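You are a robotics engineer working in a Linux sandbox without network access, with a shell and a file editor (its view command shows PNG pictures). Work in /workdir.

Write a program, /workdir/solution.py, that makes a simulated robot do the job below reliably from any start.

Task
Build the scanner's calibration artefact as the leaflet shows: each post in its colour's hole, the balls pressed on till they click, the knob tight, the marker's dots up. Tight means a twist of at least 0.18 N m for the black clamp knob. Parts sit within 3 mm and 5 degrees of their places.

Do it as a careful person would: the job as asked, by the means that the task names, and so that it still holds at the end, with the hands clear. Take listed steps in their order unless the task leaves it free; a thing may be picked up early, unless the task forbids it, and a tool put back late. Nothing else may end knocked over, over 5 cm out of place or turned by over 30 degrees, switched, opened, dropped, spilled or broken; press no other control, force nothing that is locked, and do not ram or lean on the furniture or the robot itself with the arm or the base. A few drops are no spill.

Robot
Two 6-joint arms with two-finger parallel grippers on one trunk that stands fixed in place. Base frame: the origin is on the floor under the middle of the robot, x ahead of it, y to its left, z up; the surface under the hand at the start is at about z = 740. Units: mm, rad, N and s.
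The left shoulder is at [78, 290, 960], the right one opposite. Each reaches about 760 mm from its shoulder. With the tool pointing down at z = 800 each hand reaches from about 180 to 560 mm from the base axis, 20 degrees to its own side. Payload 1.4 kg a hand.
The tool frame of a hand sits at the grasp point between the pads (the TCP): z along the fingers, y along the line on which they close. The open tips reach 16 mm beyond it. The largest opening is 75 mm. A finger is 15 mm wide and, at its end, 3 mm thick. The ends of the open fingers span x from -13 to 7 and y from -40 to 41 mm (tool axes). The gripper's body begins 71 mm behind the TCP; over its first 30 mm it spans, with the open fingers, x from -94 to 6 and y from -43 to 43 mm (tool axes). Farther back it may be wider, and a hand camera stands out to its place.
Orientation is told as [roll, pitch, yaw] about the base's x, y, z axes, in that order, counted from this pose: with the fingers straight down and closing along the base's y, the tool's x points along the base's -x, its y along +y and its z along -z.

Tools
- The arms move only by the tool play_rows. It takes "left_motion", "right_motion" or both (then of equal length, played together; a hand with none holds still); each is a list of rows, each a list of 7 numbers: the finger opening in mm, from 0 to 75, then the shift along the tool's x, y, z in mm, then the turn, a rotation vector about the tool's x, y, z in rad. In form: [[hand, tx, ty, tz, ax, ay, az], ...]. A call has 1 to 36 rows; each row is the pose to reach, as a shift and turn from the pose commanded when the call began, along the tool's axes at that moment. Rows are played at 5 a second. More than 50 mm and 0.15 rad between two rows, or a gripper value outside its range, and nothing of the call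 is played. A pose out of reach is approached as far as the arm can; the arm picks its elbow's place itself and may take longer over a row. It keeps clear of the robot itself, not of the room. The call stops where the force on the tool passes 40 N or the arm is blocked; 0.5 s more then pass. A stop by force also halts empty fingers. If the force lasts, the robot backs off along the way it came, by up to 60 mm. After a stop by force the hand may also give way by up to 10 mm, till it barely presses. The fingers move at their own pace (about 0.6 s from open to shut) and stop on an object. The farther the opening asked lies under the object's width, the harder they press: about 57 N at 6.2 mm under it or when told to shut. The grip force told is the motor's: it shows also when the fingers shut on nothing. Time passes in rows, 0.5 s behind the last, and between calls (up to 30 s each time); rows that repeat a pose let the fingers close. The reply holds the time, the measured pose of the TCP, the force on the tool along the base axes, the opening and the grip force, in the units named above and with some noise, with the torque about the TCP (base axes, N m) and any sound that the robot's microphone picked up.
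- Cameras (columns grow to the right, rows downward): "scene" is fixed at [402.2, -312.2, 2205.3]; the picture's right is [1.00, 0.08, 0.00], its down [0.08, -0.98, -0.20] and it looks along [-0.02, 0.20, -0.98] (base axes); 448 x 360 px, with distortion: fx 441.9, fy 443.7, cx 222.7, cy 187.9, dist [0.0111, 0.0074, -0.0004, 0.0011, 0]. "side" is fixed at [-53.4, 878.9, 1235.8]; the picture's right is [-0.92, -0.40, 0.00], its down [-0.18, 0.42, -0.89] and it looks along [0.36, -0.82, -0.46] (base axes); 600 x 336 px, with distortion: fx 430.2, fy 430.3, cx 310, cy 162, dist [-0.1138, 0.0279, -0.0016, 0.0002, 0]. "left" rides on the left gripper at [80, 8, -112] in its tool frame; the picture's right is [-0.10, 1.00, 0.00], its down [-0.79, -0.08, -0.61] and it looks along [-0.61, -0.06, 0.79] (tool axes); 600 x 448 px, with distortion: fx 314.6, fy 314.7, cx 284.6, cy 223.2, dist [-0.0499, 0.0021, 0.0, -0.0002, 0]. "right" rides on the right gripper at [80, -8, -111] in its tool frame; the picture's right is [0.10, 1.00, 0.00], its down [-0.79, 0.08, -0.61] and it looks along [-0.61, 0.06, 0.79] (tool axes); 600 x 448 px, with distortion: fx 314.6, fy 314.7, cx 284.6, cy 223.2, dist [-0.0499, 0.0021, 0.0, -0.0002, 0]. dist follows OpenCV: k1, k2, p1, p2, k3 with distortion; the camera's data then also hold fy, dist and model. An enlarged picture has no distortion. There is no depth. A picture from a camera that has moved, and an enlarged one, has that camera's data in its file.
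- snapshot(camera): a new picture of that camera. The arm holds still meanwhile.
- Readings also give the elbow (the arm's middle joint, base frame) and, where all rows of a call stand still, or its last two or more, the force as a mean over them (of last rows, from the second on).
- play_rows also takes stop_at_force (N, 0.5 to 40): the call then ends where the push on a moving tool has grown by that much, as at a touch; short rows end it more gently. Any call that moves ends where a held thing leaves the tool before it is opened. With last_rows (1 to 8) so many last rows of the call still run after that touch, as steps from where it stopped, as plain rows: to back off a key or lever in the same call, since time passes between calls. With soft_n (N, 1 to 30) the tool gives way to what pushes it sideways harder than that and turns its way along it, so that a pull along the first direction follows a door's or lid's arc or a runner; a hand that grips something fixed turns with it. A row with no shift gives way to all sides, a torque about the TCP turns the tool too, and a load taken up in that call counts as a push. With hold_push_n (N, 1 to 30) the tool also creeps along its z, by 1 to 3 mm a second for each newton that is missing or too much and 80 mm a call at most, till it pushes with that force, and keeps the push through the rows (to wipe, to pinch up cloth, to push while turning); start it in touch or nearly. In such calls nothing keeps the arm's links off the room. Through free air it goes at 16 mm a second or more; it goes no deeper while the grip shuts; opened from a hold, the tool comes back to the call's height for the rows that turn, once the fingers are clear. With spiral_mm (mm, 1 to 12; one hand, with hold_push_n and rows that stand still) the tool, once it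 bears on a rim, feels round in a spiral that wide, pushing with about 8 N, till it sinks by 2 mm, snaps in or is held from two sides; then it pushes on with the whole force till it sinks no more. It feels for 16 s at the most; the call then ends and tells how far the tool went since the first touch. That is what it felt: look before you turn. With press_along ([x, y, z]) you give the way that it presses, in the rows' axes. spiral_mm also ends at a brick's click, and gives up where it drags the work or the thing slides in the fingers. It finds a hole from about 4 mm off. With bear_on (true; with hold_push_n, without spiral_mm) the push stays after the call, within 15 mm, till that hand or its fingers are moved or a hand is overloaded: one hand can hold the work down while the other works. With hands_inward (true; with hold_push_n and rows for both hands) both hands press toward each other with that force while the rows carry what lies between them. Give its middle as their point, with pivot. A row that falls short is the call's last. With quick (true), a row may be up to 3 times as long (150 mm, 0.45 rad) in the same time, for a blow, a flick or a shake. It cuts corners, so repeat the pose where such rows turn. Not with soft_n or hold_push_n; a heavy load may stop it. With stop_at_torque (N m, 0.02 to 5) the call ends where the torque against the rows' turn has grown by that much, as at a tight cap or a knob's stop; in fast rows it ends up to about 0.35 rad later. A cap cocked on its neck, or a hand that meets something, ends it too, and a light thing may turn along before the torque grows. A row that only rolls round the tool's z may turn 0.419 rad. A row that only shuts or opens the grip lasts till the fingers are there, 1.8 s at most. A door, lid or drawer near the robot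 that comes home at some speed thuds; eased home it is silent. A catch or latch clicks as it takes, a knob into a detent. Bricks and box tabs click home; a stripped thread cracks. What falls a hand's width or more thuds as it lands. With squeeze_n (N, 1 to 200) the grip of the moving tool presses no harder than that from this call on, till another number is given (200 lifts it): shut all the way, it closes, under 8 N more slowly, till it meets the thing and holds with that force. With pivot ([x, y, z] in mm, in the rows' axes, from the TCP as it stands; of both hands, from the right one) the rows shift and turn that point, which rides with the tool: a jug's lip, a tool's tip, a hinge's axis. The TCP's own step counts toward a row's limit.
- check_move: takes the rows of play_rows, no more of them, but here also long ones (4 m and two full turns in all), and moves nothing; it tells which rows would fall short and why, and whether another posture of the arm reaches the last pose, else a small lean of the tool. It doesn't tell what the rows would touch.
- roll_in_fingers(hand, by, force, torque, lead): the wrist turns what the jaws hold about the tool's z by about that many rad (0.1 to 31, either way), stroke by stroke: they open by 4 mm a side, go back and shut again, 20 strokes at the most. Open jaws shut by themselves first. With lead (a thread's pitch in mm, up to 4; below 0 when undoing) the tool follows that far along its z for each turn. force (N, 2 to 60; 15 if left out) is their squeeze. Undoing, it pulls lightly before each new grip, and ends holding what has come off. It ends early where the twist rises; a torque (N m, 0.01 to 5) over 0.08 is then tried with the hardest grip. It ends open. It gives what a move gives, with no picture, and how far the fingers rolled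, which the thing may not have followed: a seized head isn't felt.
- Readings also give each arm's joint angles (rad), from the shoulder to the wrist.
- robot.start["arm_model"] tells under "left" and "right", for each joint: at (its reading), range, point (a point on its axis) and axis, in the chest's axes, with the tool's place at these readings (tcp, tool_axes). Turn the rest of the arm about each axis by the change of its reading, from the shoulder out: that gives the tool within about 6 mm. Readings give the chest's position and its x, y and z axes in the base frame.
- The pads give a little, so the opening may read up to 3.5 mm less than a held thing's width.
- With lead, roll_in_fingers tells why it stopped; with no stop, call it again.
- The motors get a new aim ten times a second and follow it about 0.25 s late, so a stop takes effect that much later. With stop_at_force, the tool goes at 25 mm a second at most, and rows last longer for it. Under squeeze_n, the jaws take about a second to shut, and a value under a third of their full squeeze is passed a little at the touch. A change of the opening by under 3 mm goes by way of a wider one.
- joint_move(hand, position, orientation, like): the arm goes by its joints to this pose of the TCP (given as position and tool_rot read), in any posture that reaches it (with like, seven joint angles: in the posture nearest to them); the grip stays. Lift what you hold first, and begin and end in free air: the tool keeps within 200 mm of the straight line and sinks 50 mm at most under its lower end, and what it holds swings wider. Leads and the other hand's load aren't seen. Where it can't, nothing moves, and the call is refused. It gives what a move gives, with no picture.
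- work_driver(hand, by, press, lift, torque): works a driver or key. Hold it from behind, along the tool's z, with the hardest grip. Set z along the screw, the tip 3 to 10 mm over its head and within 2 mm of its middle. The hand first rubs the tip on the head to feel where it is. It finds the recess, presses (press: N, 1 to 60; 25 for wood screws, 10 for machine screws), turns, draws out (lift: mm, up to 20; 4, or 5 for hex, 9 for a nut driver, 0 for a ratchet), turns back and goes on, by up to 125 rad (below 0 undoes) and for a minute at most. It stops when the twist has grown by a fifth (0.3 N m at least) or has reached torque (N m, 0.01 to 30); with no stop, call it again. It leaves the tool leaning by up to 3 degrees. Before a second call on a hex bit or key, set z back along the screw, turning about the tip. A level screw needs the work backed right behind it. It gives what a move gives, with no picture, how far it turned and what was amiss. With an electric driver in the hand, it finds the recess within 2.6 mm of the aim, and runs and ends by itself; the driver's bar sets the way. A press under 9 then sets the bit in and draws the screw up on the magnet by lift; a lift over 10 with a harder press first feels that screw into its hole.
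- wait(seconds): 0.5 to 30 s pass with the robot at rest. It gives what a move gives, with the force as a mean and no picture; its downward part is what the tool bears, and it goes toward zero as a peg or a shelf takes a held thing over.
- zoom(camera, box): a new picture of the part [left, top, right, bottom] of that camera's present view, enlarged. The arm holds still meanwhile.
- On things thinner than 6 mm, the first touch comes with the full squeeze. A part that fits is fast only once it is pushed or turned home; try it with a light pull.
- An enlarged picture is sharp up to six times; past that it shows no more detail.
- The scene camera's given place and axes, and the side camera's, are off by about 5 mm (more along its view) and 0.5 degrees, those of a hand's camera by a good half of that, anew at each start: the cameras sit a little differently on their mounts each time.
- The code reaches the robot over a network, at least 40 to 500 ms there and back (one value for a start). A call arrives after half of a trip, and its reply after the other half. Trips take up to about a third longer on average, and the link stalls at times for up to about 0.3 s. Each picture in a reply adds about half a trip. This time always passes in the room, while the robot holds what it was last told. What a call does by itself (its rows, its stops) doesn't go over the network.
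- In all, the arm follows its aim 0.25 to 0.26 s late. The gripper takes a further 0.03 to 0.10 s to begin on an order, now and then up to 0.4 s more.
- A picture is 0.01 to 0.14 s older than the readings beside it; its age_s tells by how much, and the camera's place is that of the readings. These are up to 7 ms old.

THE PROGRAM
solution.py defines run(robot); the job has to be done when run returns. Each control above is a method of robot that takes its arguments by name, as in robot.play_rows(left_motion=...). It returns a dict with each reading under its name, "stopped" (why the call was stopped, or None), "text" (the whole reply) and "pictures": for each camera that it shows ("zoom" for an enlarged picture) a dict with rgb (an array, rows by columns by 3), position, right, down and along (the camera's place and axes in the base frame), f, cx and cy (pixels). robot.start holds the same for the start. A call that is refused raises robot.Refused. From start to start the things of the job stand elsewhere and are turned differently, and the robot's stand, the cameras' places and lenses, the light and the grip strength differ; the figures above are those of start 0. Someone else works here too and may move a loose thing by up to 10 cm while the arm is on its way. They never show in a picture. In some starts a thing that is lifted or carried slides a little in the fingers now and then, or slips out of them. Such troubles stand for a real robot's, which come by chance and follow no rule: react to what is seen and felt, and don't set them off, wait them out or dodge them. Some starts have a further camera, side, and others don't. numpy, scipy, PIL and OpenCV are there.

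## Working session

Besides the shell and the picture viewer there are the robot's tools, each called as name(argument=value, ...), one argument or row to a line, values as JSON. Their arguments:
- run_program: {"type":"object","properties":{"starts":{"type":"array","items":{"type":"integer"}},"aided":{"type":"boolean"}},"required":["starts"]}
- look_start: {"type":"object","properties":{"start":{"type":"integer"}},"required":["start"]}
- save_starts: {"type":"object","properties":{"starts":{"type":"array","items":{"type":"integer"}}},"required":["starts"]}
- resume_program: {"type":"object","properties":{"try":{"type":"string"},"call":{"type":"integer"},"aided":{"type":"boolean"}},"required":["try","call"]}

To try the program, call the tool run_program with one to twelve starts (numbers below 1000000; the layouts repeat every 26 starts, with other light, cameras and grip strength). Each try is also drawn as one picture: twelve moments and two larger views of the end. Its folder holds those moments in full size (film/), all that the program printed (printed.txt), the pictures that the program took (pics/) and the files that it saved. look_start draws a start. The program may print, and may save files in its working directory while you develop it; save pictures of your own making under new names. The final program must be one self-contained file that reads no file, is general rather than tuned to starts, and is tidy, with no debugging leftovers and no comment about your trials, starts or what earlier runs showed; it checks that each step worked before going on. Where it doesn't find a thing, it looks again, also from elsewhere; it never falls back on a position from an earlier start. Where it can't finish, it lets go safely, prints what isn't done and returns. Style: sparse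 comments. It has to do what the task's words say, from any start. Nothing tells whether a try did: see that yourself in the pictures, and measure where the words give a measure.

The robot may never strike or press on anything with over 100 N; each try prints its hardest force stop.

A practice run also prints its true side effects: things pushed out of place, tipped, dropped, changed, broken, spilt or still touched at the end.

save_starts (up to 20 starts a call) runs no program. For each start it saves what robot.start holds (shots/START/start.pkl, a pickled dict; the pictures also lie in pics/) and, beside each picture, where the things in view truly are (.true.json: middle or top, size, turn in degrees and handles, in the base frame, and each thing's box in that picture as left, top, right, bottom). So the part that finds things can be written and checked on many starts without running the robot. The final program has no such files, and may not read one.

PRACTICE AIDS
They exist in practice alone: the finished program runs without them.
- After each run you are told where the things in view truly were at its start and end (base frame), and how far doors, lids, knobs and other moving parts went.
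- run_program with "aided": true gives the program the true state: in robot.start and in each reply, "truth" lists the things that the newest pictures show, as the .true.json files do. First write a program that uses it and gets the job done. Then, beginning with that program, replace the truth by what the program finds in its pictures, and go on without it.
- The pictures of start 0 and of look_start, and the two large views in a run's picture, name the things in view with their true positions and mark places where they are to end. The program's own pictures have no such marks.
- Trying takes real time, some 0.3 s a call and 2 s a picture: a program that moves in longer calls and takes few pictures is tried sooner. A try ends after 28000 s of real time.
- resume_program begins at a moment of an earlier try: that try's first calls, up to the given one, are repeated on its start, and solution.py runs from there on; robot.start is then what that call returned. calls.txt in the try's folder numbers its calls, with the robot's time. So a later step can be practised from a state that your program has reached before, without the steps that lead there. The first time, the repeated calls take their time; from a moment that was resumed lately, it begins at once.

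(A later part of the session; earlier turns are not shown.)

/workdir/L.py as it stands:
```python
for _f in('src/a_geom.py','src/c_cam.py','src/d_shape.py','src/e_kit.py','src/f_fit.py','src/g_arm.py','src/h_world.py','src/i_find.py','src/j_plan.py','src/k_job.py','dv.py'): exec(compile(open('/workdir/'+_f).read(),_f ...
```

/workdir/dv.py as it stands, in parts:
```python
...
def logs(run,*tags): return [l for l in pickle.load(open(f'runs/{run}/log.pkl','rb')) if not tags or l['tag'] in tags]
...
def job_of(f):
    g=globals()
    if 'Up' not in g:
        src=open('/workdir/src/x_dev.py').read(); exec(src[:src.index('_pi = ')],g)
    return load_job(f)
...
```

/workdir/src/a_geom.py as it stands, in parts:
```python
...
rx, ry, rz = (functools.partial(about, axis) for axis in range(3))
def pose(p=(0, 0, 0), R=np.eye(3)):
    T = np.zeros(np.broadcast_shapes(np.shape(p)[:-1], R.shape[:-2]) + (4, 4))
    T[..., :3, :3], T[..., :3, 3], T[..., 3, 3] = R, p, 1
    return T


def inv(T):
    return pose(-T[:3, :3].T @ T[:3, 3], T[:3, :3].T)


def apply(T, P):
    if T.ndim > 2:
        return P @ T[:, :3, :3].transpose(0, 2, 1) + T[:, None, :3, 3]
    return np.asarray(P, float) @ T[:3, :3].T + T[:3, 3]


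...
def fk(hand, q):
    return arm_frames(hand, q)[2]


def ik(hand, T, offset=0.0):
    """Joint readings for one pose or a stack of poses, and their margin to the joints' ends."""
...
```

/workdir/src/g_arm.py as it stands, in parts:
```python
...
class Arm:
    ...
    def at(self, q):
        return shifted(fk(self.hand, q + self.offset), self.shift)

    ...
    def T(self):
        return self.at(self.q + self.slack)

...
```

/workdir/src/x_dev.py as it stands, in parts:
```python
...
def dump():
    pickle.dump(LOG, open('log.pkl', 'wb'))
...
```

View /workdir/v/a.png

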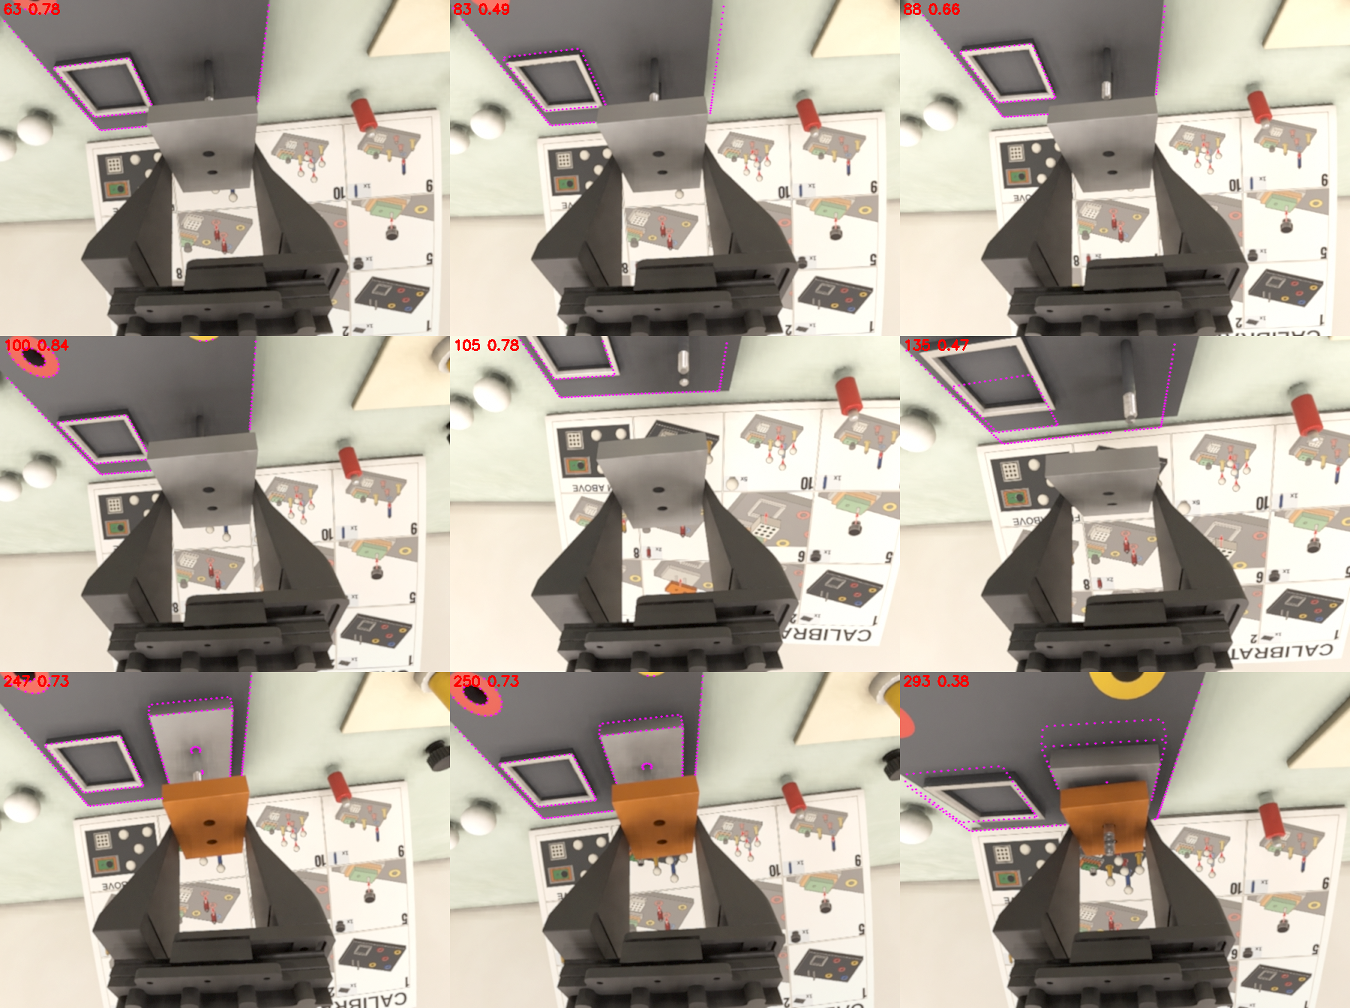

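View /workdir/runs/033_start80/film.png

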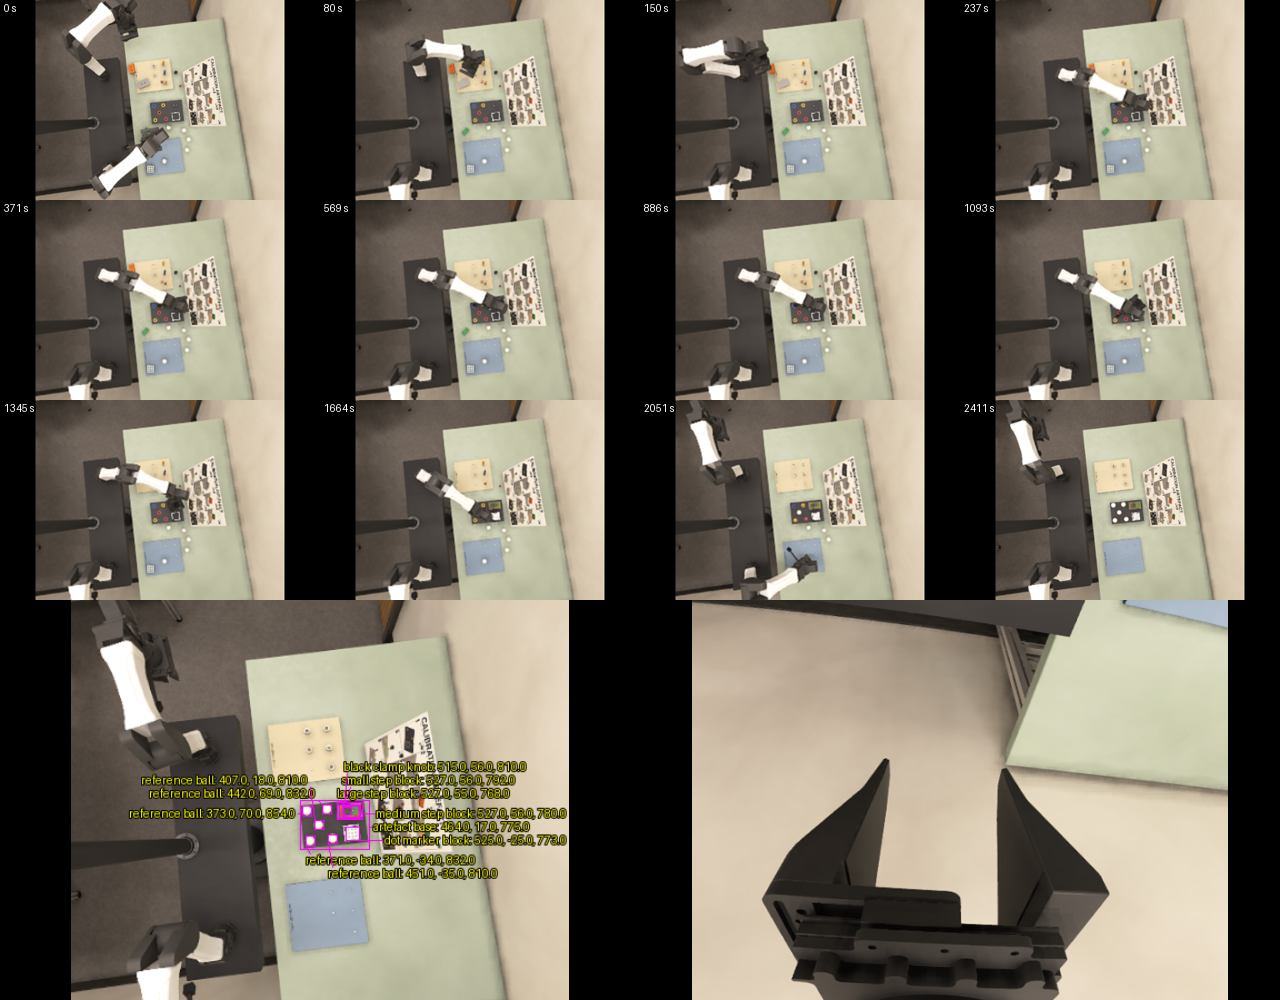

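```bash
cd /workdir; cat > /tmp/a.py <<'E'
exec(open('L.py').read())
Q={l['call']:l for l in logs('033_start80','q') if l['hand']=='left'}
job=job_of('033_start80/cal'); arm=job.arms[0]; print(job.base.T[:3,3])
for l in logs('033_start80','rel'):
    if l['call']<360 and l['what'] in('look','seated'):
        k=max(c for c in Q if c<=l['call']); q=np.delete(Q[k]['q'],2)
        m=apply(l['T'],[0,0,6]); H=inv(l['tool'])@l['T']; m0=apply(arm.at(q)@H,[0,0,6]); m1=apply(fk('left',q)@H,[0,0,6])
        print(l['call'],np.degrees(q).round(1),'true',l['truth'][0][0],'believed-true',(m-l['truth'][0][0]).round(1),'cal0',(m0-l['truth'][0][0]).round(1),'raw',(m1-l['truth'][0][0]).round(1))
E
python3 /tmp/a.py; grep calibrate runs/033_start80/notes.txt
```

```text
[461.67  10.99 763.68]
58 [ 28.4  61.9  41.9  61.5 100.4  20.9] true [522.0, 54.0, 836.0] believed-true [ 4.8 -5.7  2.4] cal0 [ 5.2 -8.8  3.5] raw [14.2  8.7 -8.3]
63 [ 28.3  63.1  41.   60.2 101.4  21. ] true [529.0, 54.0, 832.0] believed-true [ 5.8 -5.3  3.1] cal0 [ 5.6 -8.   2.5] raw [14.6  9.3 -9.8]
74 [ 28.2  64.5  41.5  60.3 101.1  20.3] true [524.0, 56.0, 816.0] believed-true [ 6.1 -5.   2.7] cal0 [ 5.7 -6.6  2. ] raw [14.4 10.8 -9. ]
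77 [ 28.2  64.2  41.8  60.  101.1  20.3] true [525.0, 56.0, 817.0] believed-true [ 5.5 -4.7  1.6] cal0 [ 5.1 -6.8  2.2] raw [13.8 10.6 -8.9]
83 [27.5 65.7 33.7 64.6 99.9 20.8] true [526.0, 58.0, 838.0] believed-true [ 12.2 -11.7   3.9] cal0 [ 15.2 -11.5   6.2] raw [24.2  5.3 -6.4]
88 [27.4 65.4 33.8 65.8 99.7 20.8] true [529.0, 57.0, 846.0] believed-true [  9.1 -11.5   4. ] cal0 [ 8.1 -7.8 -0.7] raw [ 17.    8.9 -12.6]
93 [ 28.4  66.7  29.4  67.1 100.6  20.8] true [521.0, 56.0, 846.0] believed-true [ 19.1 -13.9   6.9] cal0 [ 20.2 -17.6   9.7] raw [29.8 -0.5 -3.4]
100 [ 28.3  71.4  23.2  68.  101.3  20.8] true [512.0, 63.0, 830.0] believed-true [ 38.3 -23.   11.9] cal0 [ 38.7 -25.8  13. ] raw [48.4 -8.9 -0.4]
105 [ 28.2  64.6  31.6  57.9 101.2  20.9] true [553.0, 40.0, 869.0] believed-true [ 20.8 -12.5  10.5] cal0 [ 20.1 -13.7  10.2] raw [31.   2.2 -8.9]
135 [ 29.3  60.1  50.6  44.1 105.4  19.8] true [560.0, 39.0, 831.0] believed-true [ 1.3 -7.9  2.9] cal0 [ 2.5 -4.9  2.3] raw [ 13.   12.1 -15.8]
143 [ 28.6  58.   56.3  37.9 104.7  19.8] true [566.0, 42.0, 828.0] believed-true [ 1.  -7.1  2.4] cal0 [ 1.7 -5.1  2.8] raw [ 12.4  11.4 -17.1]
150 [ 28.6  58.1  56.6  38.5 104.6  19.8] true [563.0, 43.0, 825.0] believed-true [ 0.9 -6.9  3.7] cal0 [ 1.  -4.3  1.5] raw [ 11.4  12.3 -17.7]
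154 [ 28.6  58.8  56.7  38.5 104.6  20.2] true [561.0, 44.0, 817.0] believed-true [ 0.6 -6.6  3.4] cal0 [ 0.8 -4.6  1.8] raw [ 11.   12.2 -16.8]
163 [ 28.5  59.3  56.1  39.  103.7  19.4] true [558.0, 43.0, 814.0] believed-true [-2.1 -7.3  4.6] cal0 [-2.4 -4.1  2.4] raw [  7.8  13.  -15.3]
166 [ 28.5  58.5  56.7  38.8 103.7  19.4] true [559.0, 43.0, 819.0] believed-true [-4.7 -7.1  2.9] cal0 [-4.9 -3.8  2.4] raw [  5.5  13.2 -15.4]
170 [ 28.6  58.6  56.5  37.1 105.   17.4] true [567.0, 45.0, 823.0] believed-true [-5.8 -7.4  2.6] cal0 [-5.1 -4.9  2.2] raw [  5.9  11.9 -16.4]
177 [ 28.6  59.1  56.5  36.9 104.6  19. ] true [566.0, 43.0, 817.0] believed-true [-4.7 -8.   4.4] cal0 [-3.8 -5.3  3.9] raw [  7.   11.5 -14.8]
185 [ 28.6  60.9  56.2  37.2 103.9  18.4] true [562.0, 43.0, 801.0] believed-true [ 0.7 -7.7  3.8] cal0 [ 0.2 -5.1  1.8] raw [ 10.4  11.8 -16.5]
208 [ 30.2  46.1  77.9  28.5 106.   19.8] true [525.0, 54.0, 829.0] believed-true [-5.4 -3.8  2.6] cal0 [-6.8 -5.6  0.5] raw [  3.9  12.8 -18.3]
213 [ 30.1  46.2  77.7  26.  106.8  18.7] true [535.0, 52.0, 834.0] believed-true [ 0.5 -3.5  3.3] cal0 [-0.2 -5.1  1.6] raw [ 11.   12.6 -19.5]
216 [ 30.6  44.4  81.4  23.  108.2  19.5] true [530.0, 53.0, 835.0] believed-true [ 0.4 -3.5  1.1] cal0 [ 0.3 -5.1  1.4] raw [ 11.8  12.7 -20.2]
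219 [ 30.6  45.4  81.4  23.2 108.2  19.5] true [528.0, 55.0, 825.0] believed-true [ 0.4 -4.2  3. ] cal0 [-0.4 -5.5  1.7] raw [ 10.8  12.4 -19.2]
226 [ 30.7  52.   83.4  15.6 108.3  19.1] true [527.0, 55.0, 768.0] believed-true [-1.  -3.7  2.3] cal0 [-1.7 -5.3 -0.4] raw [  8.9  13.2 -20.1]
247 [ 29.1  65.4  34.6  67.1 105.   23.1] true [517.0, 61.0, 837.0] believed-true [13.2 -9.5  5.5] cal0 [ 9.8 -9.7  3.7] raw [19.   8.2 -6.4]
250 [ 29.1  69.5  27.9  68.9 104.   22. ] true [512.0, 62.0, 827.0] believed-true [ 23.1 -15.6   8.1] cal0 [ 21.4 -17.4   8. ] raw [30.8  0.5 -2.6]
261 [ 29.1  64.2  34.8  60.3 104.6  22. ] true [540.0, 48.0, 849.0] believed-true [12.  -8.8  7.8] cal0 [ 13.1 -11.8  10.6] raw [23.3  5.4 -4.6]
269 [ 29.6  71.4  26.9  68.9 105.6  22.7] true [506.0, 66.0, 816.0] believed-true [ 28.7 -19.7   8. ] cal0 [ 27.  -21.8   6.9] raw [36.5 -3.7 -3. ]
281 [ 29.5  68.   29.2  61.6 105.5  22.8] true [536.0, 48.0, 842.0] believed-true [ 22.2 -14.9   7. ] cal0 [ 23.6 -17.7  10.6] raw [34.  -0.4 -5. ]
293 [ 29.6  80.1  18.2  59.1 106.1  22.3] true [526.0, 55.0, 788.0] believed-true [ 52.9 -32.2  10.2] cal0 [ 52.3 -34.3   9.8] raw [ 62.9 -17.2  -6.6]
329 [ 29.7  53.1  59.7  46.4 105.1  21.1] true [526.0, 52.0, 841.0] believed-true [ 0.5 -4.4  2.3] cal0 [ 0.8 -5.5  1.9] raw [ 10.6  12.6 -13.2]
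334 [ 28.6  54.9  54.5  49.8 103.8  20.9] true [534.0, 54.0, 848.0] believed-true [ 1.  -5.4  2.4] cal0 [ 1.9 -4.5  2.9] raw [ 11.5  12.9 -12.4]
340 [ 28.7  56.6  54.1  50.1 103.5  20.9] true [531.0, 55.0, 834.0] believed-true [ 0.2 -7.3  1.6] cal0 [ 1.6 -6.1  2. ] raw [ 10.9  11.5 -12.2]
344 [ 28.6  57.4  53.6  50.4 102.6  20.9] true [529.0, 53.0, 829.0] believed-true [ 1.1 -6.5  2. ] cal0 [ 2.2 -5.2  1.4] raw [ 11.3  12.5 -12.4]
357 [ 28.7  62.9  53.7  47.3 103.3  20.8] true [527.0, 56.0, 781.0] believed-true [ 0.6 -7.1  0.4] cal0 [ 1.6 -6.   0.3] raw [ 10.2  12.1 -11.6]
[17] calibrate left base 0.75 379 [ -5.39  32.7  -14.89   5.58   6.74  -4.12]
[19] calibrate left base 0.82 363 [ 0.85 -1.58  0.4  -0.64 -0.02 -0.31]
[21] calibrate left base 0.71 409 [-1.59 -1.33 -1.38  0.21 -0.08 -0.07]
[23] calibrate left beige tray 0.74 207 [-6.9   4.14 -1.94  2.11  0.04 -0.31]
[25] calibrate left beige tray 0.56 200 [-1.93  6.28 -1.35  1.88 -0.04 -0.16]
[31] calibrate right base 0.77 411 [ 3.83  3.54 -2.41 -0.75  0.75 -0.89]
[33] calibrate right base 0.80 398 [-2.57  0.51 -0.91 -0.08 -0.11  0.19]
[35] calibrate right base 0.85 354 [ 2.2  -0.27  1.11  0.41 -0.06  0.07]
[37] calibrate right blue tray 0.85 163 [-1.41 -3.35 -1.14  0.21 -0.46  0.2 ]
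[39] calibrate right blue tray 0.83 202 [-1.81 -0.9  -1.76  0.13 -0.24  0.19]
```

```bash
cd /workdir; sed -n 75,159p src/a_geom.py; cat > /tmp/a.py <<'E'
exec(open('L.py').read())
run='033_start80'
Q={l['call']:l for l in logs(run,'q') if l['hand']=='left'}
job=job_of(run+'/cal'); arm=job.arms[0]
B=pose([464,17,762],rz(np.radians(-1.2)))
best={}
for l in logs(run,'sight_base','wide_fit'):
    c=l['calls'][0]
    if l['kind']=='asm' and c<400 and l['support']>0.6 and l['support']>best.get(c,{'support':0})['support']: best[c]=l
for c,l in sorted(best.items()):
    k=max(x for x in Q if x<=c)
    if c-k>3: continue
    q=np.delete(Q[k]['q'],2); T=B@inv(l['X'])@inv(arm.mount)
    qt=ik('left',T)[0]
    print(c,np.degrees(q).round(1),np.degrees(qt-q).round(1),(fk('left',q)-T)[:3,3].round(1),Q[k]['force'])
E
python3 /tmp/a.py
```

```text
    """Shift and turn from A to B, along A's axes."""
    D = inv(A) @ B
    return np.r_[D[:3, 3], turn_of(D)]


def between(A, B, t):
    return A @ twist(gap(A, B) * t)


def swing(a, b):
    """The least rotation that takes direction a to b."""
    a, b = unit(a), unit(b)
    c = np.cross(a, b)
    if norm(c) < 1e-9:
        return np.eye(3) if a @ b > 0 else turn(np.pi * unit(np.cross(a, [0.6, 0.8, 0.1])))
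    return turn(unit(c) * np.arctan2(norm(c), a @ b))


def angle(a, b):
    return float(np.arccos(np.clip(unit(a) @ unit(b), -1, 1)))


def heading(T):
    return float(np.arctan2(T[1, 0], T[0, 0]))


def tool_axes(yaw, lean=0.0, side=0.0):
    """Fingers down, leaning forward by lean about their closing line."""
    return rz(yaw) @ ry(-lean) @ rx(side) @ DOWN


# Arm: yaw, three pitch joints, a sideways joint and a roll.

SIDE = {"left": 1.0, "right": -1.0}
UPPER, FORE, FORE_BEND, WRIST = 264.0, 252.24, 0.2402, 74.0
WRIST_IN_TOOL = np.array([-44.0, 0.0, -166.3])
Q_LOW = np.array([-2.583, -1.536, 0.36, -1.536, 0.035, -2.059])
Q_HIGH = np.array([3.019, 2.059, 3.054, 1.536, 3.107, 2.059])


def arm_frames(hand, q):
    """Points and axes of the six joints, and the tool's pose."""
    s, q = SIDE[hand], np.transpose(q)
    R = rz(-s * q[0])
    foot = np.broadcast_to([60.0, 300.0 * s, 960.0], R.shape[:-1])
    shoulder = foot + 20 * R[..., 0]
    elbow = shoulder + R @ ry(q[1]) @ [0, 0, UPPER]
    knuckle = elbow + R @ ry(q[1] + q[2] - FORE_BEND) @ [0, 0, FORE]
    R4 = R @ ry(q[1] + q[2] + q[3] - np.pi)
    wrist = knuckle - WRIST * R4[..., 2]
    R5 = R4 @ rx(s * (q[4] - np.pi / 2))
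    tool = R5 @ rz(s * q[5]) @ DOWN
    points = np.array([foot, shoulder, elbow, knuckle, wrist, wrist])
    axes = np.array([-s * R[..., 2], R[..., 1], R[..., 1], R[..., 1], s * R4[..., 0], s * R5[..., 2]])
    return points, axes, pose(wrist - tool @ WRIST_IN_TOOL, tool)


def fk(hand, q):
    return arm_frames(hand, q)[2]


def ik(hand, T, offset=0.0):
    """Joint readings for one pose or a stack of poses, and their margin to the joints' ends."""
    s = SIDE[hand]
    R = T[..., :3, :3]
    w = T[..., :3, 3] + R @ WRIST_IN_TOOL - [60.0, 300.0 * s, 960.0]
    yaw = np.arctan2(w[..., 1], w[..., 0])
    c, n = np.cos(yaw)[..., None], np.sin(yaw)[..., None]
    M = R @ DOWN
    row0, row1 = c * M[..., 0, :] + n * M[..., 1, :], c * M[..., 1, :] - n * M[..., 0, :]
    pitch = np.arctan2(row0[..., 2], M[..., 2, 2])
    side = -np.arcsin(np.clip(row1[..., 2], -1, 1))
    roll = np.arctan2(row1[..., 0], row1[..., 1])
    dr = np.hypot(w[..., 0], w[..., 1]) + WRIST * np.sin(pitch) - 20
    dz = w[..., 2] + WRIST * np.cos(pitch)
    cosine = (dr ** 2 + dz ** 2 - UPPER ** 2 - FORE ** 2) / (2 * UPPER * FORE)
    full = np.arccos(np.clip(cosine, -1, 1))
    bend = np.maximum(full, 0.25)
    q1 = np.arctan2(dr, dz) - np.arctan2(FORE * np.sin(bend), UPPER + FORE * np.cos(bend))
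    q2 = bend + FORE_BEND
    q = np.stack([-s * yaw, q1, q2, pitch + np.pi - q1 - q2, s * side + np.pi / 2, s * roll], -1) - offset
    room = np.minimum(q - Q_LOW, Q_HIGH - q)
    bend = np.minimum(full, q[..., 2] - FORE_BEND)
    room[..., 2] = np.minimum((bend - 0.3) / 2 - np.maximum(cosine - 1, 0), room[..., 2])
    return q, room.min(-1)
17 [35.5 36.8 70.8 63.8 89.4 -0.7] [  1.9  -9.   13.3 -12.9   0.4   5.9] [10.5 13.5 -5.1] [-7.5, 5.4, -1.2]
19 [ 43.1  42.2  65.9  68.5 106.1  52.7] [  2.7  -8.1  12.5 -11.8   0.8   7.2] [11.2 19.1 -4.5] [-6.5, 8.1, -1.9]
21 [ 22.8  45.4  60.   73.1  72.4 -67. ] [  0.8 -10.7  16.9 -15.   -0.1   4.8] [ 8.3  4.9 -5.5] [-10.3, 3.1, -2.1]
58 [ 28.4  61.9  41.9  61.5 100.4  20.9] [  1.2 -14.7  26.9 -20.2   0.4   5.3] [15.   7.7 -6.7] [3.3, -2.3, -1.2]
63 [ 28.3  63.1  41.   60.2 101.4  21. ] [  1.4 -15.3  27.9 -20.8   0.4   5.2] [15.9  8.3 -8.8] [1.5, -1.4, -1.4]
74 [ 28.2  64.5  41.5  60.3 101.1  20.3] [  1.4 -15.   27.6 -20.8   0.3   5.3] [15.4  9.3 -8. ] [4.0, -2.9, 0.6]
77 [ 28.2  64.2  41.8  60.  101.1  20.3] [  1.4 -14.8  27.2 -20.5   0.3   5.3] [15.5  9.2 -8. ] [6.8, -4.4, -1.2]
88 [27.4 65.4 33.8 65.8 99.7 20.8] [  1.4 -19.5  35.7 -25.8   0.2   5.3] [ 18.3   8.  -10.5] [-2.6, 0.8, -2.9]
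93 [ 28.4  66.7  29.4  67.1 100.6  20.8] [  1.3 -22.9  43.4 -28.6   0.5   5.3] [31.3 -1.5 -2.8] [0.2, 0.7, -1.4]
100 [ 28.3  71.4  23.2  68.  101.3  20.8] [  1.4 -29.5  57.3 -35.8   0.4   5.3] [ 49.5 -10.4   1. ] [4.7, -2.5, -0.9]
105 [ 28.2  64.6  31.6  57.9 101.2  20.9] [  0.5 -24.2  42.7 -25.9  -1.1   4.5] [ 39.   -8.5 -17.9] [-9.6, 5.9, -3.2]
208 [ 30.2  46.1  77.9  28.5 106.   19.8] [  1.5  -8.4  13.6 -13.3   0.8   5.3] [ 10.2  10.7 -18. ] [3.0, -1.4, -2.7]
213 [ 30.1  46.2  77.7  26.  106.8  18.7] [  1.6  -8.4  13.8 -13.4   0.9   5.3] [ 12.1  11.1 -18.5] [-2.1, 1.1, -0.5]
216 [ 30.6  44.4  81.4  23.  108.2  19.5] [  1.6  -8.   13.  -12.8   0.9   5.3] [ 12.3  10.6 -18.5] [1.4, -0.1, -1.2]
219 [ 30.6  45.4  81.4  23.2 108.2  19.5] [  1.5  -7.9  12.8 -12.8   0.8   5.3] [ 11.3  11.  -18.3] [-0.5, 0.1, -2.6]
231 [ 30.7  46.8  81.   21.9 108.3  19.1] [  1.5  -7.9  13.  -12.9   0.8   5.4] [ 11.5  10.9 -18.8] [-0.3, -0.3, 0.3]
247 [ 29.1  65.4  34.6  67.1 105.   23.1] [  1.5 -18.   33.2 -23.5   0.8   5.7] [18.9  7.1 -6.8] [3.2, -2.4, -1.3]
250 [ 29.1  69.5  27.9  68.9 104.   22. ] [  1.5 -23.1  44.2 -28.9   0.7   5.5] [31.4 -0.4 -2.5] [8.1, -5.2, -1.2]
269 [ 29.6  71.4  26.9  68.9 105.6  22.7] [  1.4 -25.4  48.6 -31.3   0.6   5.5] [37.3 -4.9 -2.2] [-3.4, 2.5, -1.7]
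281 [ 29.5  68.   29.2  61.6 105.5  22.8] [  1.5 -22.9  43.8 -28.5   0.8   5.5] [34.3 -1.4 -4.7] [0.9, 0.1, -1.2]
329 [ 29.7  53.1  59.7  46.4 105.1  21.1] [  1.6 -10.3  17.7 -15.2   0.9   5.7] [ 11.5  11.6 -12.9] [-2.6, 1.5, -0.6]
334 [ 28.6  54.9  54.5  49.8 103.8  20.9] [  1.6 -11.3  19.7 -16.4   0.8   5.5] [ 12.5  11.3 -12. ] [-0.4, 1.3, -1.3]
340 [ 28.7  56.6  54.1  50.1 103.5  20.9] [  1.4 -11.3  19.9 -16.5   0.8   5.6] [ 11.9  10.4 -11.5] [1.1, 0.6, -0.8]
344 [ 28.6  57.4  53.6  50.4 102.6  20.9] [  1.5 -11.6  20.4 -16.8   0.7   5.5] [ 12.5  11.3 -12.1] [-3.7, 2.3, -1.1]
362 [ 28.7  61.3  47.8  55.1 103.3  20.8] [  1.5 -13.   23.4 -18.6   0.7   5.5] [ 13.   10.3 -10.2] [-0.4, -0.3, -0.7]
377 [ 28.9  54.6  58.2  47.5 103.7  21.2] [  1.7 -10.4  17.9 -15.2   1.2   5.8] [ 11.5  11.7 -12.3] [2.9, -1.5, -1.2]
395 [ 28.9  57.9  52.2  52.7 103.4  20.4] [  1.7 -12.2  21.5 -17.6   1.2   6. ] [ 12.6  11.4 -11.4] [1.1, -0.5, -0.7]
```

```bash
cd /workdir; grep -h offsets runs/03[13]*/notes.txt | sed 's/.*offsets//' | awk '{print}' | sort -k7 | head -60 | tr -s ' ' | paste - - ; cat > t55.py <<'E'
exec(open('L.py').read())
import re
def data(run,hand):
    Q={l['call']:l for l in logs(run,'q') if l['hand']==hand}
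    calls={int(x.split()[0]):x.split()[-1] for x in open(f'runs/{run}/calls.txt')}
    crept={int(m) for m in re.findall(r'\[(\d+)\] CREPT',open(f'runs/{run}/notes.txt').read())}
    allq=sorted(l['call'] for l in logs(run,'q'))
    best={}
    for l in logs(run,'sight_base','wide_fit'):
        c=l['calls'][0]
        if l['kind'] in('asm',) and l['support']>0.62 and l['support']>best.get(c,{'support':0})['support']: best[c]=l
    out=[]
    for c,l in sorted(best.items()):
        k=max(x for x in allq if x<=c)
        if k not in Q or c-k>2 or any(j in crept for j in range(k,c+1)): continue
        q=np.delete(Q[k]['q'],2)
        if not any(np.abs(q-o[0]).max()<0.05 for o in out): out.append((q,l['X']))
    return out
if __name__=='__main__':
    D={}
    for d in sorted(glob.glob('runs/03[13]_start*')):
        run=d[5:]
        if not os.path.exists(d+'/cal.pkl') or not os.path.exists(d+'/log.pkl'): continue
        job=job_of(run+'/cal')
        for arm in job.arms:
            D[run,arm.hand]=dict(data=data(run,arm.hand),mount=arm.mount,offset=arm.offset,shift=arm.shift,base=job.base.T)
    pickle.dump(D,open('kin.pkl','wb')); print([len(v['data']) for v in D.values()])
E
time python3 t55.py
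```

```text
 [ 0.27 1.65 -0.5 -4.12 2. 7.19] [-29.69 10.49 12.12]	 [ 0.51 0.23 -0.68 -3.07 1.5 0.09] [-13.14 8.42 1.55]
 [ 0.44 0.32 -0.69 -3.5 1.25 0.01] [-17.37 2.34 0.16]	 [ 0.6 0.39 -0.24 -0.2 1.33 1.63] [-4.49 8.33 2.41]
 [ 0.01 0.03 -0.15 -1.65 -0.82 1.77] [-2.77 4.76 1.7 ]	 [ 0.47 0.55 -1.07 0.17 1.88 2.8 ] [-6.12 3.42 0.91]
 [ 0.16 0.55 -0.49 -7.37 -0.46 3.92] [-26.14 1.82 4.48]	 [-0.05 0.81 -0.62 1.18 -0.39 -1. ] [18.28 -0.95 2.11]
 [ 0.91 -0.11 0.02 0.01 2.27 -0.31] [ 1.26 -8.03 -0.56]	 [ 0.05 0.35 -0.44 -0.65 3.42 -0.32] [-11.09 -3.59 1.09]
 [ 0.63 0.61 -0.4 -1.19 2.18 -0.44] [-0.48 7.81 2.41]	 [ 0.31 0.13 -0.54 -4.47 2.04 -0.95] [-27.08 1.15 0.64]
 [ 0.49 0.94 -0.46 0.15 1.81 -1.52] [-5.38 7.1 5.69]	 [ 0.25 -0.89 0.29 0.58 0.85 -1.95] [ 6.49 -5.04 -2.14]
 [ 0.17 0.95 -0.27 1.12 0.77 -2.58] [-8.71 -4.68 3.63]	 [-0.01 0.74 -0.54 2.03 -0.91 4.77] [ 1.25 -23.06 1.52]
 [-0.03 0.37 -0.02 1.22 -1.31 1.39] [ -5.3 -11.5 2.19]	 [-0.59 0.39 -0.51 0.62 0.11 -3.44] [ -7.91 -15.7 -0.85]
 [-0.83 -1.15 0.72 0.84 -1.43 1.21] [ 0.3 4.53 -5.1 ]	 [-0.26 1.02 0.22 -1.28 -1.16 -1.01] [ 3.16 -8.37 7.3 ]
 [-0.6 0.65 -0.01 0.24 0.09 -4.01] [ 3.59 -1.91 2.32]	 [-0.53 -0.4 0.46 2.84 -1.12 5.44] [ 7.95 2.2 -0.57]
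 [-0.2 -0.64 0.26 2.19 0.01 1.71] [ 8.71 -4.21 -3.5 ]	 [-0.15 1.1 -0.81 -0.14 -1.19 2.25] [-0.53 15.19 4.94]
 [-0.05 0.44 -0.02 0.51 0.84 -0.67] [-11.48 -6.01 1.5 ]	 [-1.02 -0.05 -0.09 -0.82 -2.3 2.27] [-12. 5.94 -1.75]
 [-0.25 -0.69 0.18 -3.57 0.1 0.12] [-16.52 8.12 0.06]	 [-0.86 0.4 -0.24 -1.05 -1.15 1.72] [-2.61 11.53 -0.79]
 [-0.39 0.55 -0.46 -4.57 2.37 6.01] [-30.78 9.89 0.58]	 [-0.07 0.87 -0.42 -0.91 -0.49 0.07] [-4.04 -1.74 2.28]
 [-0.25 -0.67 0.15 1.54 1.5 -3.27] [-4.7 -5.27 -5.45]	 [-0.15 1.13 -1. -0.04 -0.7 2.02] [-4.71 8.12 3.76]
 [-0.33 -0.07 -0.71 -7.85 -0.04 3.95] [-43.62 0.7 1.14]	 [-1.18 1.22 -1.13 -2.97 -1.54 -5.05] [-5.73 0.69 3.7 ]
 [-0.97 0.55 -0.12 -1.92 -1.03 0.05] [-7.83 -2.19 2.28]	 [-0.59 -0.02 0.14 -2.14 -1.73 2.14] [-8.22 6.05 0.37]
 [-0.35 0.46 -0.33 -1.01 -0.4 -1.12] [-9.84 -7.31 3.41]	 [-0.81 1.24 -1.2 1.96 0.42 -1.58] [-9.87 0.65 -1.79]
 [-0.32 -0.79 0.64 2.38 -0.51 -2.85] [18.89 2.13 -6.27]	 [-0.02 0.98 -0.47 2.13 1.66 -1.35] [5.73 3.71 1.8 ]
 [-0.18 0.77 -0.13 -0.58 0.18 1.7 ] [-14.91 -4.11 4.85]	 [-0.03 0.24 -0.07 -3.36 -0.94 0.4 ] [-24.02 3.08 6.12]
 [-0.21 0.39 0.1 1.58 0.12 0.9 ] [7.8 6.02 1.22]	 [-0.24 0.87 -0.86 1.5 0.7 0.3 ] [8.43 0.31 1.09]
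[5, 8, 8, 3, 15, 10, 18, 9, 15, 5, 3, 4, 16, 2, 7, 4, 4, 3, 10, 2, 30, 2, 10, 5, 4, 1, 14, 3, 6, 3, 8, 6, 14, 2, 10, 8, 3, 11, 12, 1, 30, 6, 8, 9]
real	0m1.605s
user	0m1.643s
sys	0m0.091s
```

```bash
cd /workdir; ls; cat lib.txt; wc -l src/*.py
```

```text
L.py
__pycache__
bak
body_rows.pkl
build.sh
cal2.pkl
caldata.pkl
dv.py
ed.py
final.py
g1.py
k0.py
k1.py
kin.pkl
lib.txt
lv.py
m0.py
m1.py
m10.py
m11.py
m12.py
m2.py
m3.py
m4.py
m5.py
m6.py
m7.py
m8.py
m9.py
mock.py
mont.py
nt.sh
o1.txt
o2.txt
old
pics
pk.py
pk2.py
q1.py
q2.py
qq.py
rel.py
rel2.py
rel3.py
runs
shots
solution.py
src
start0
sv
sv2
t1.py
t10.py
t11.py
t12.py
t13.py
t14.py
t15.py
t16.py
t17.py
t18.py
t19.py
t2.py
t20.py
t21.py
t22.py
t23.py
t24.py
t25.py
t26.py
t27.py
t28.py
t29.py
t3.py
t30.py
t31.py
t32.py
t33.py
t4.py
t40.py
t41.py
t42.py
t43.py
t44.py
t45.py
t46.py
t47.py
t48.py
t49.py
t5.py
t50.py
t51.py
t52.py
t53.py
t54.py
t55.py
t6.py
t7.py
t8.py
t9.py
tab.py
tr.py
tr2.py
v
a_geom.py c_cam.py d_shape.py e_kit.py f_fit.py g_arm.py h_world.py i_find.py j_plan.py k_job.py x_dev.py
   159 src/a_geom.py
    44 src/b_arm0.py
    36 src/c_cam.py
   154 src/d_shape.py
    38 src/e1.py
    19 src/e10.py
    30 src/e11.py
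    54 src/e12.py
    49 src/e13.py
    16 src/e14.py
    22 src/e15.py
    17 src/e16.py
    12 src/e17.py
    36 src/e18.py
    24 src/e19.py
    25 src/e2.py
    25 src/e20.py
    40 src/e21.py
    26 src/e22.py
    35 src/e3.py
    31 src/e4.py
    25 src/e5.py
    85 src/e6.py
    20 src/e7.py
    21 src/e8.py
    21 src/e9.py
   104 src/e_kit.py
   201 src/f_fit.py
   263 src/g_arm.py
   161 src/h_world.py
   180 src/i_find.py
   217 src/j_plan.py
   736 src/k_job.py
   108 src/x_dev.py
    25 src/y_drop.py
    20 src/z_run.py
  3079 total
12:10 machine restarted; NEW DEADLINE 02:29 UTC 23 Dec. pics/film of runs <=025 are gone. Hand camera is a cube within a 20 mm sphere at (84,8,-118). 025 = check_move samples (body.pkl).
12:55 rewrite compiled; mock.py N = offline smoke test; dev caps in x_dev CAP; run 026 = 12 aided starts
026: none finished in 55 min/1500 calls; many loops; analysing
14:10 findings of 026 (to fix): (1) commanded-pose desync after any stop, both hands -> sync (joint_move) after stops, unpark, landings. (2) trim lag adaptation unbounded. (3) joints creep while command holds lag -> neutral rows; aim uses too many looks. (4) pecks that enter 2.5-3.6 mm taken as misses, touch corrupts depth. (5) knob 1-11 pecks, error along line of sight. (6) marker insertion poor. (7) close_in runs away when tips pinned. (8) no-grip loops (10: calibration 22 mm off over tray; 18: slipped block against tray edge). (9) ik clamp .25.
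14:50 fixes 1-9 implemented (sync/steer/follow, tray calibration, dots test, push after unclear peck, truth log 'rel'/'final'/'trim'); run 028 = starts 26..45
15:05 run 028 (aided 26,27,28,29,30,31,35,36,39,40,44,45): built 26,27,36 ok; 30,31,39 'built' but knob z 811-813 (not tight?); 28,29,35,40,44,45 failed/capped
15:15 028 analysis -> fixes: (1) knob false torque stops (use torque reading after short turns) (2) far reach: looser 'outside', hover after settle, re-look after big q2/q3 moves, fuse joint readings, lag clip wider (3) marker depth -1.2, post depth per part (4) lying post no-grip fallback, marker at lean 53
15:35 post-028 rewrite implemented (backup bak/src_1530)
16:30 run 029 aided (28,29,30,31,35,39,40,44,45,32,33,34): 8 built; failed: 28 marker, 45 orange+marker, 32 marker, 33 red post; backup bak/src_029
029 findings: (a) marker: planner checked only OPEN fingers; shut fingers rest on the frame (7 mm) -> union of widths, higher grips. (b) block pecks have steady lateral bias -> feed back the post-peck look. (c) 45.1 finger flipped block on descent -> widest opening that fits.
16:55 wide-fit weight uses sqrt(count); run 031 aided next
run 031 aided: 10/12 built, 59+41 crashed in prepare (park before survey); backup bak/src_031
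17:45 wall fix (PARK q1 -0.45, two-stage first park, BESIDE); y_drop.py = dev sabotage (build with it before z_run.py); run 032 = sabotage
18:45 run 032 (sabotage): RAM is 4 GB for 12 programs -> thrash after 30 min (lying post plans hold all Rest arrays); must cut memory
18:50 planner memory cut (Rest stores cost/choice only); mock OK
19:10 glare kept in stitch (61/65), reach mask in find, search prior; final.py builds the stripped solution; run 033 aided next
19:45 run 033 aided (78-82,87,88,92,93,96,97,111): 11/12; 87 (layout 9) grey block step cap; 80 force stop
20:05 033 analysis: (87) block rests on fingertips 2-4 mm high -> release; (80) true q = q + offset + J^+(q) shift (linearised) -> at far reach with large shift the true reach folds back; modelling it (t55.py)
```

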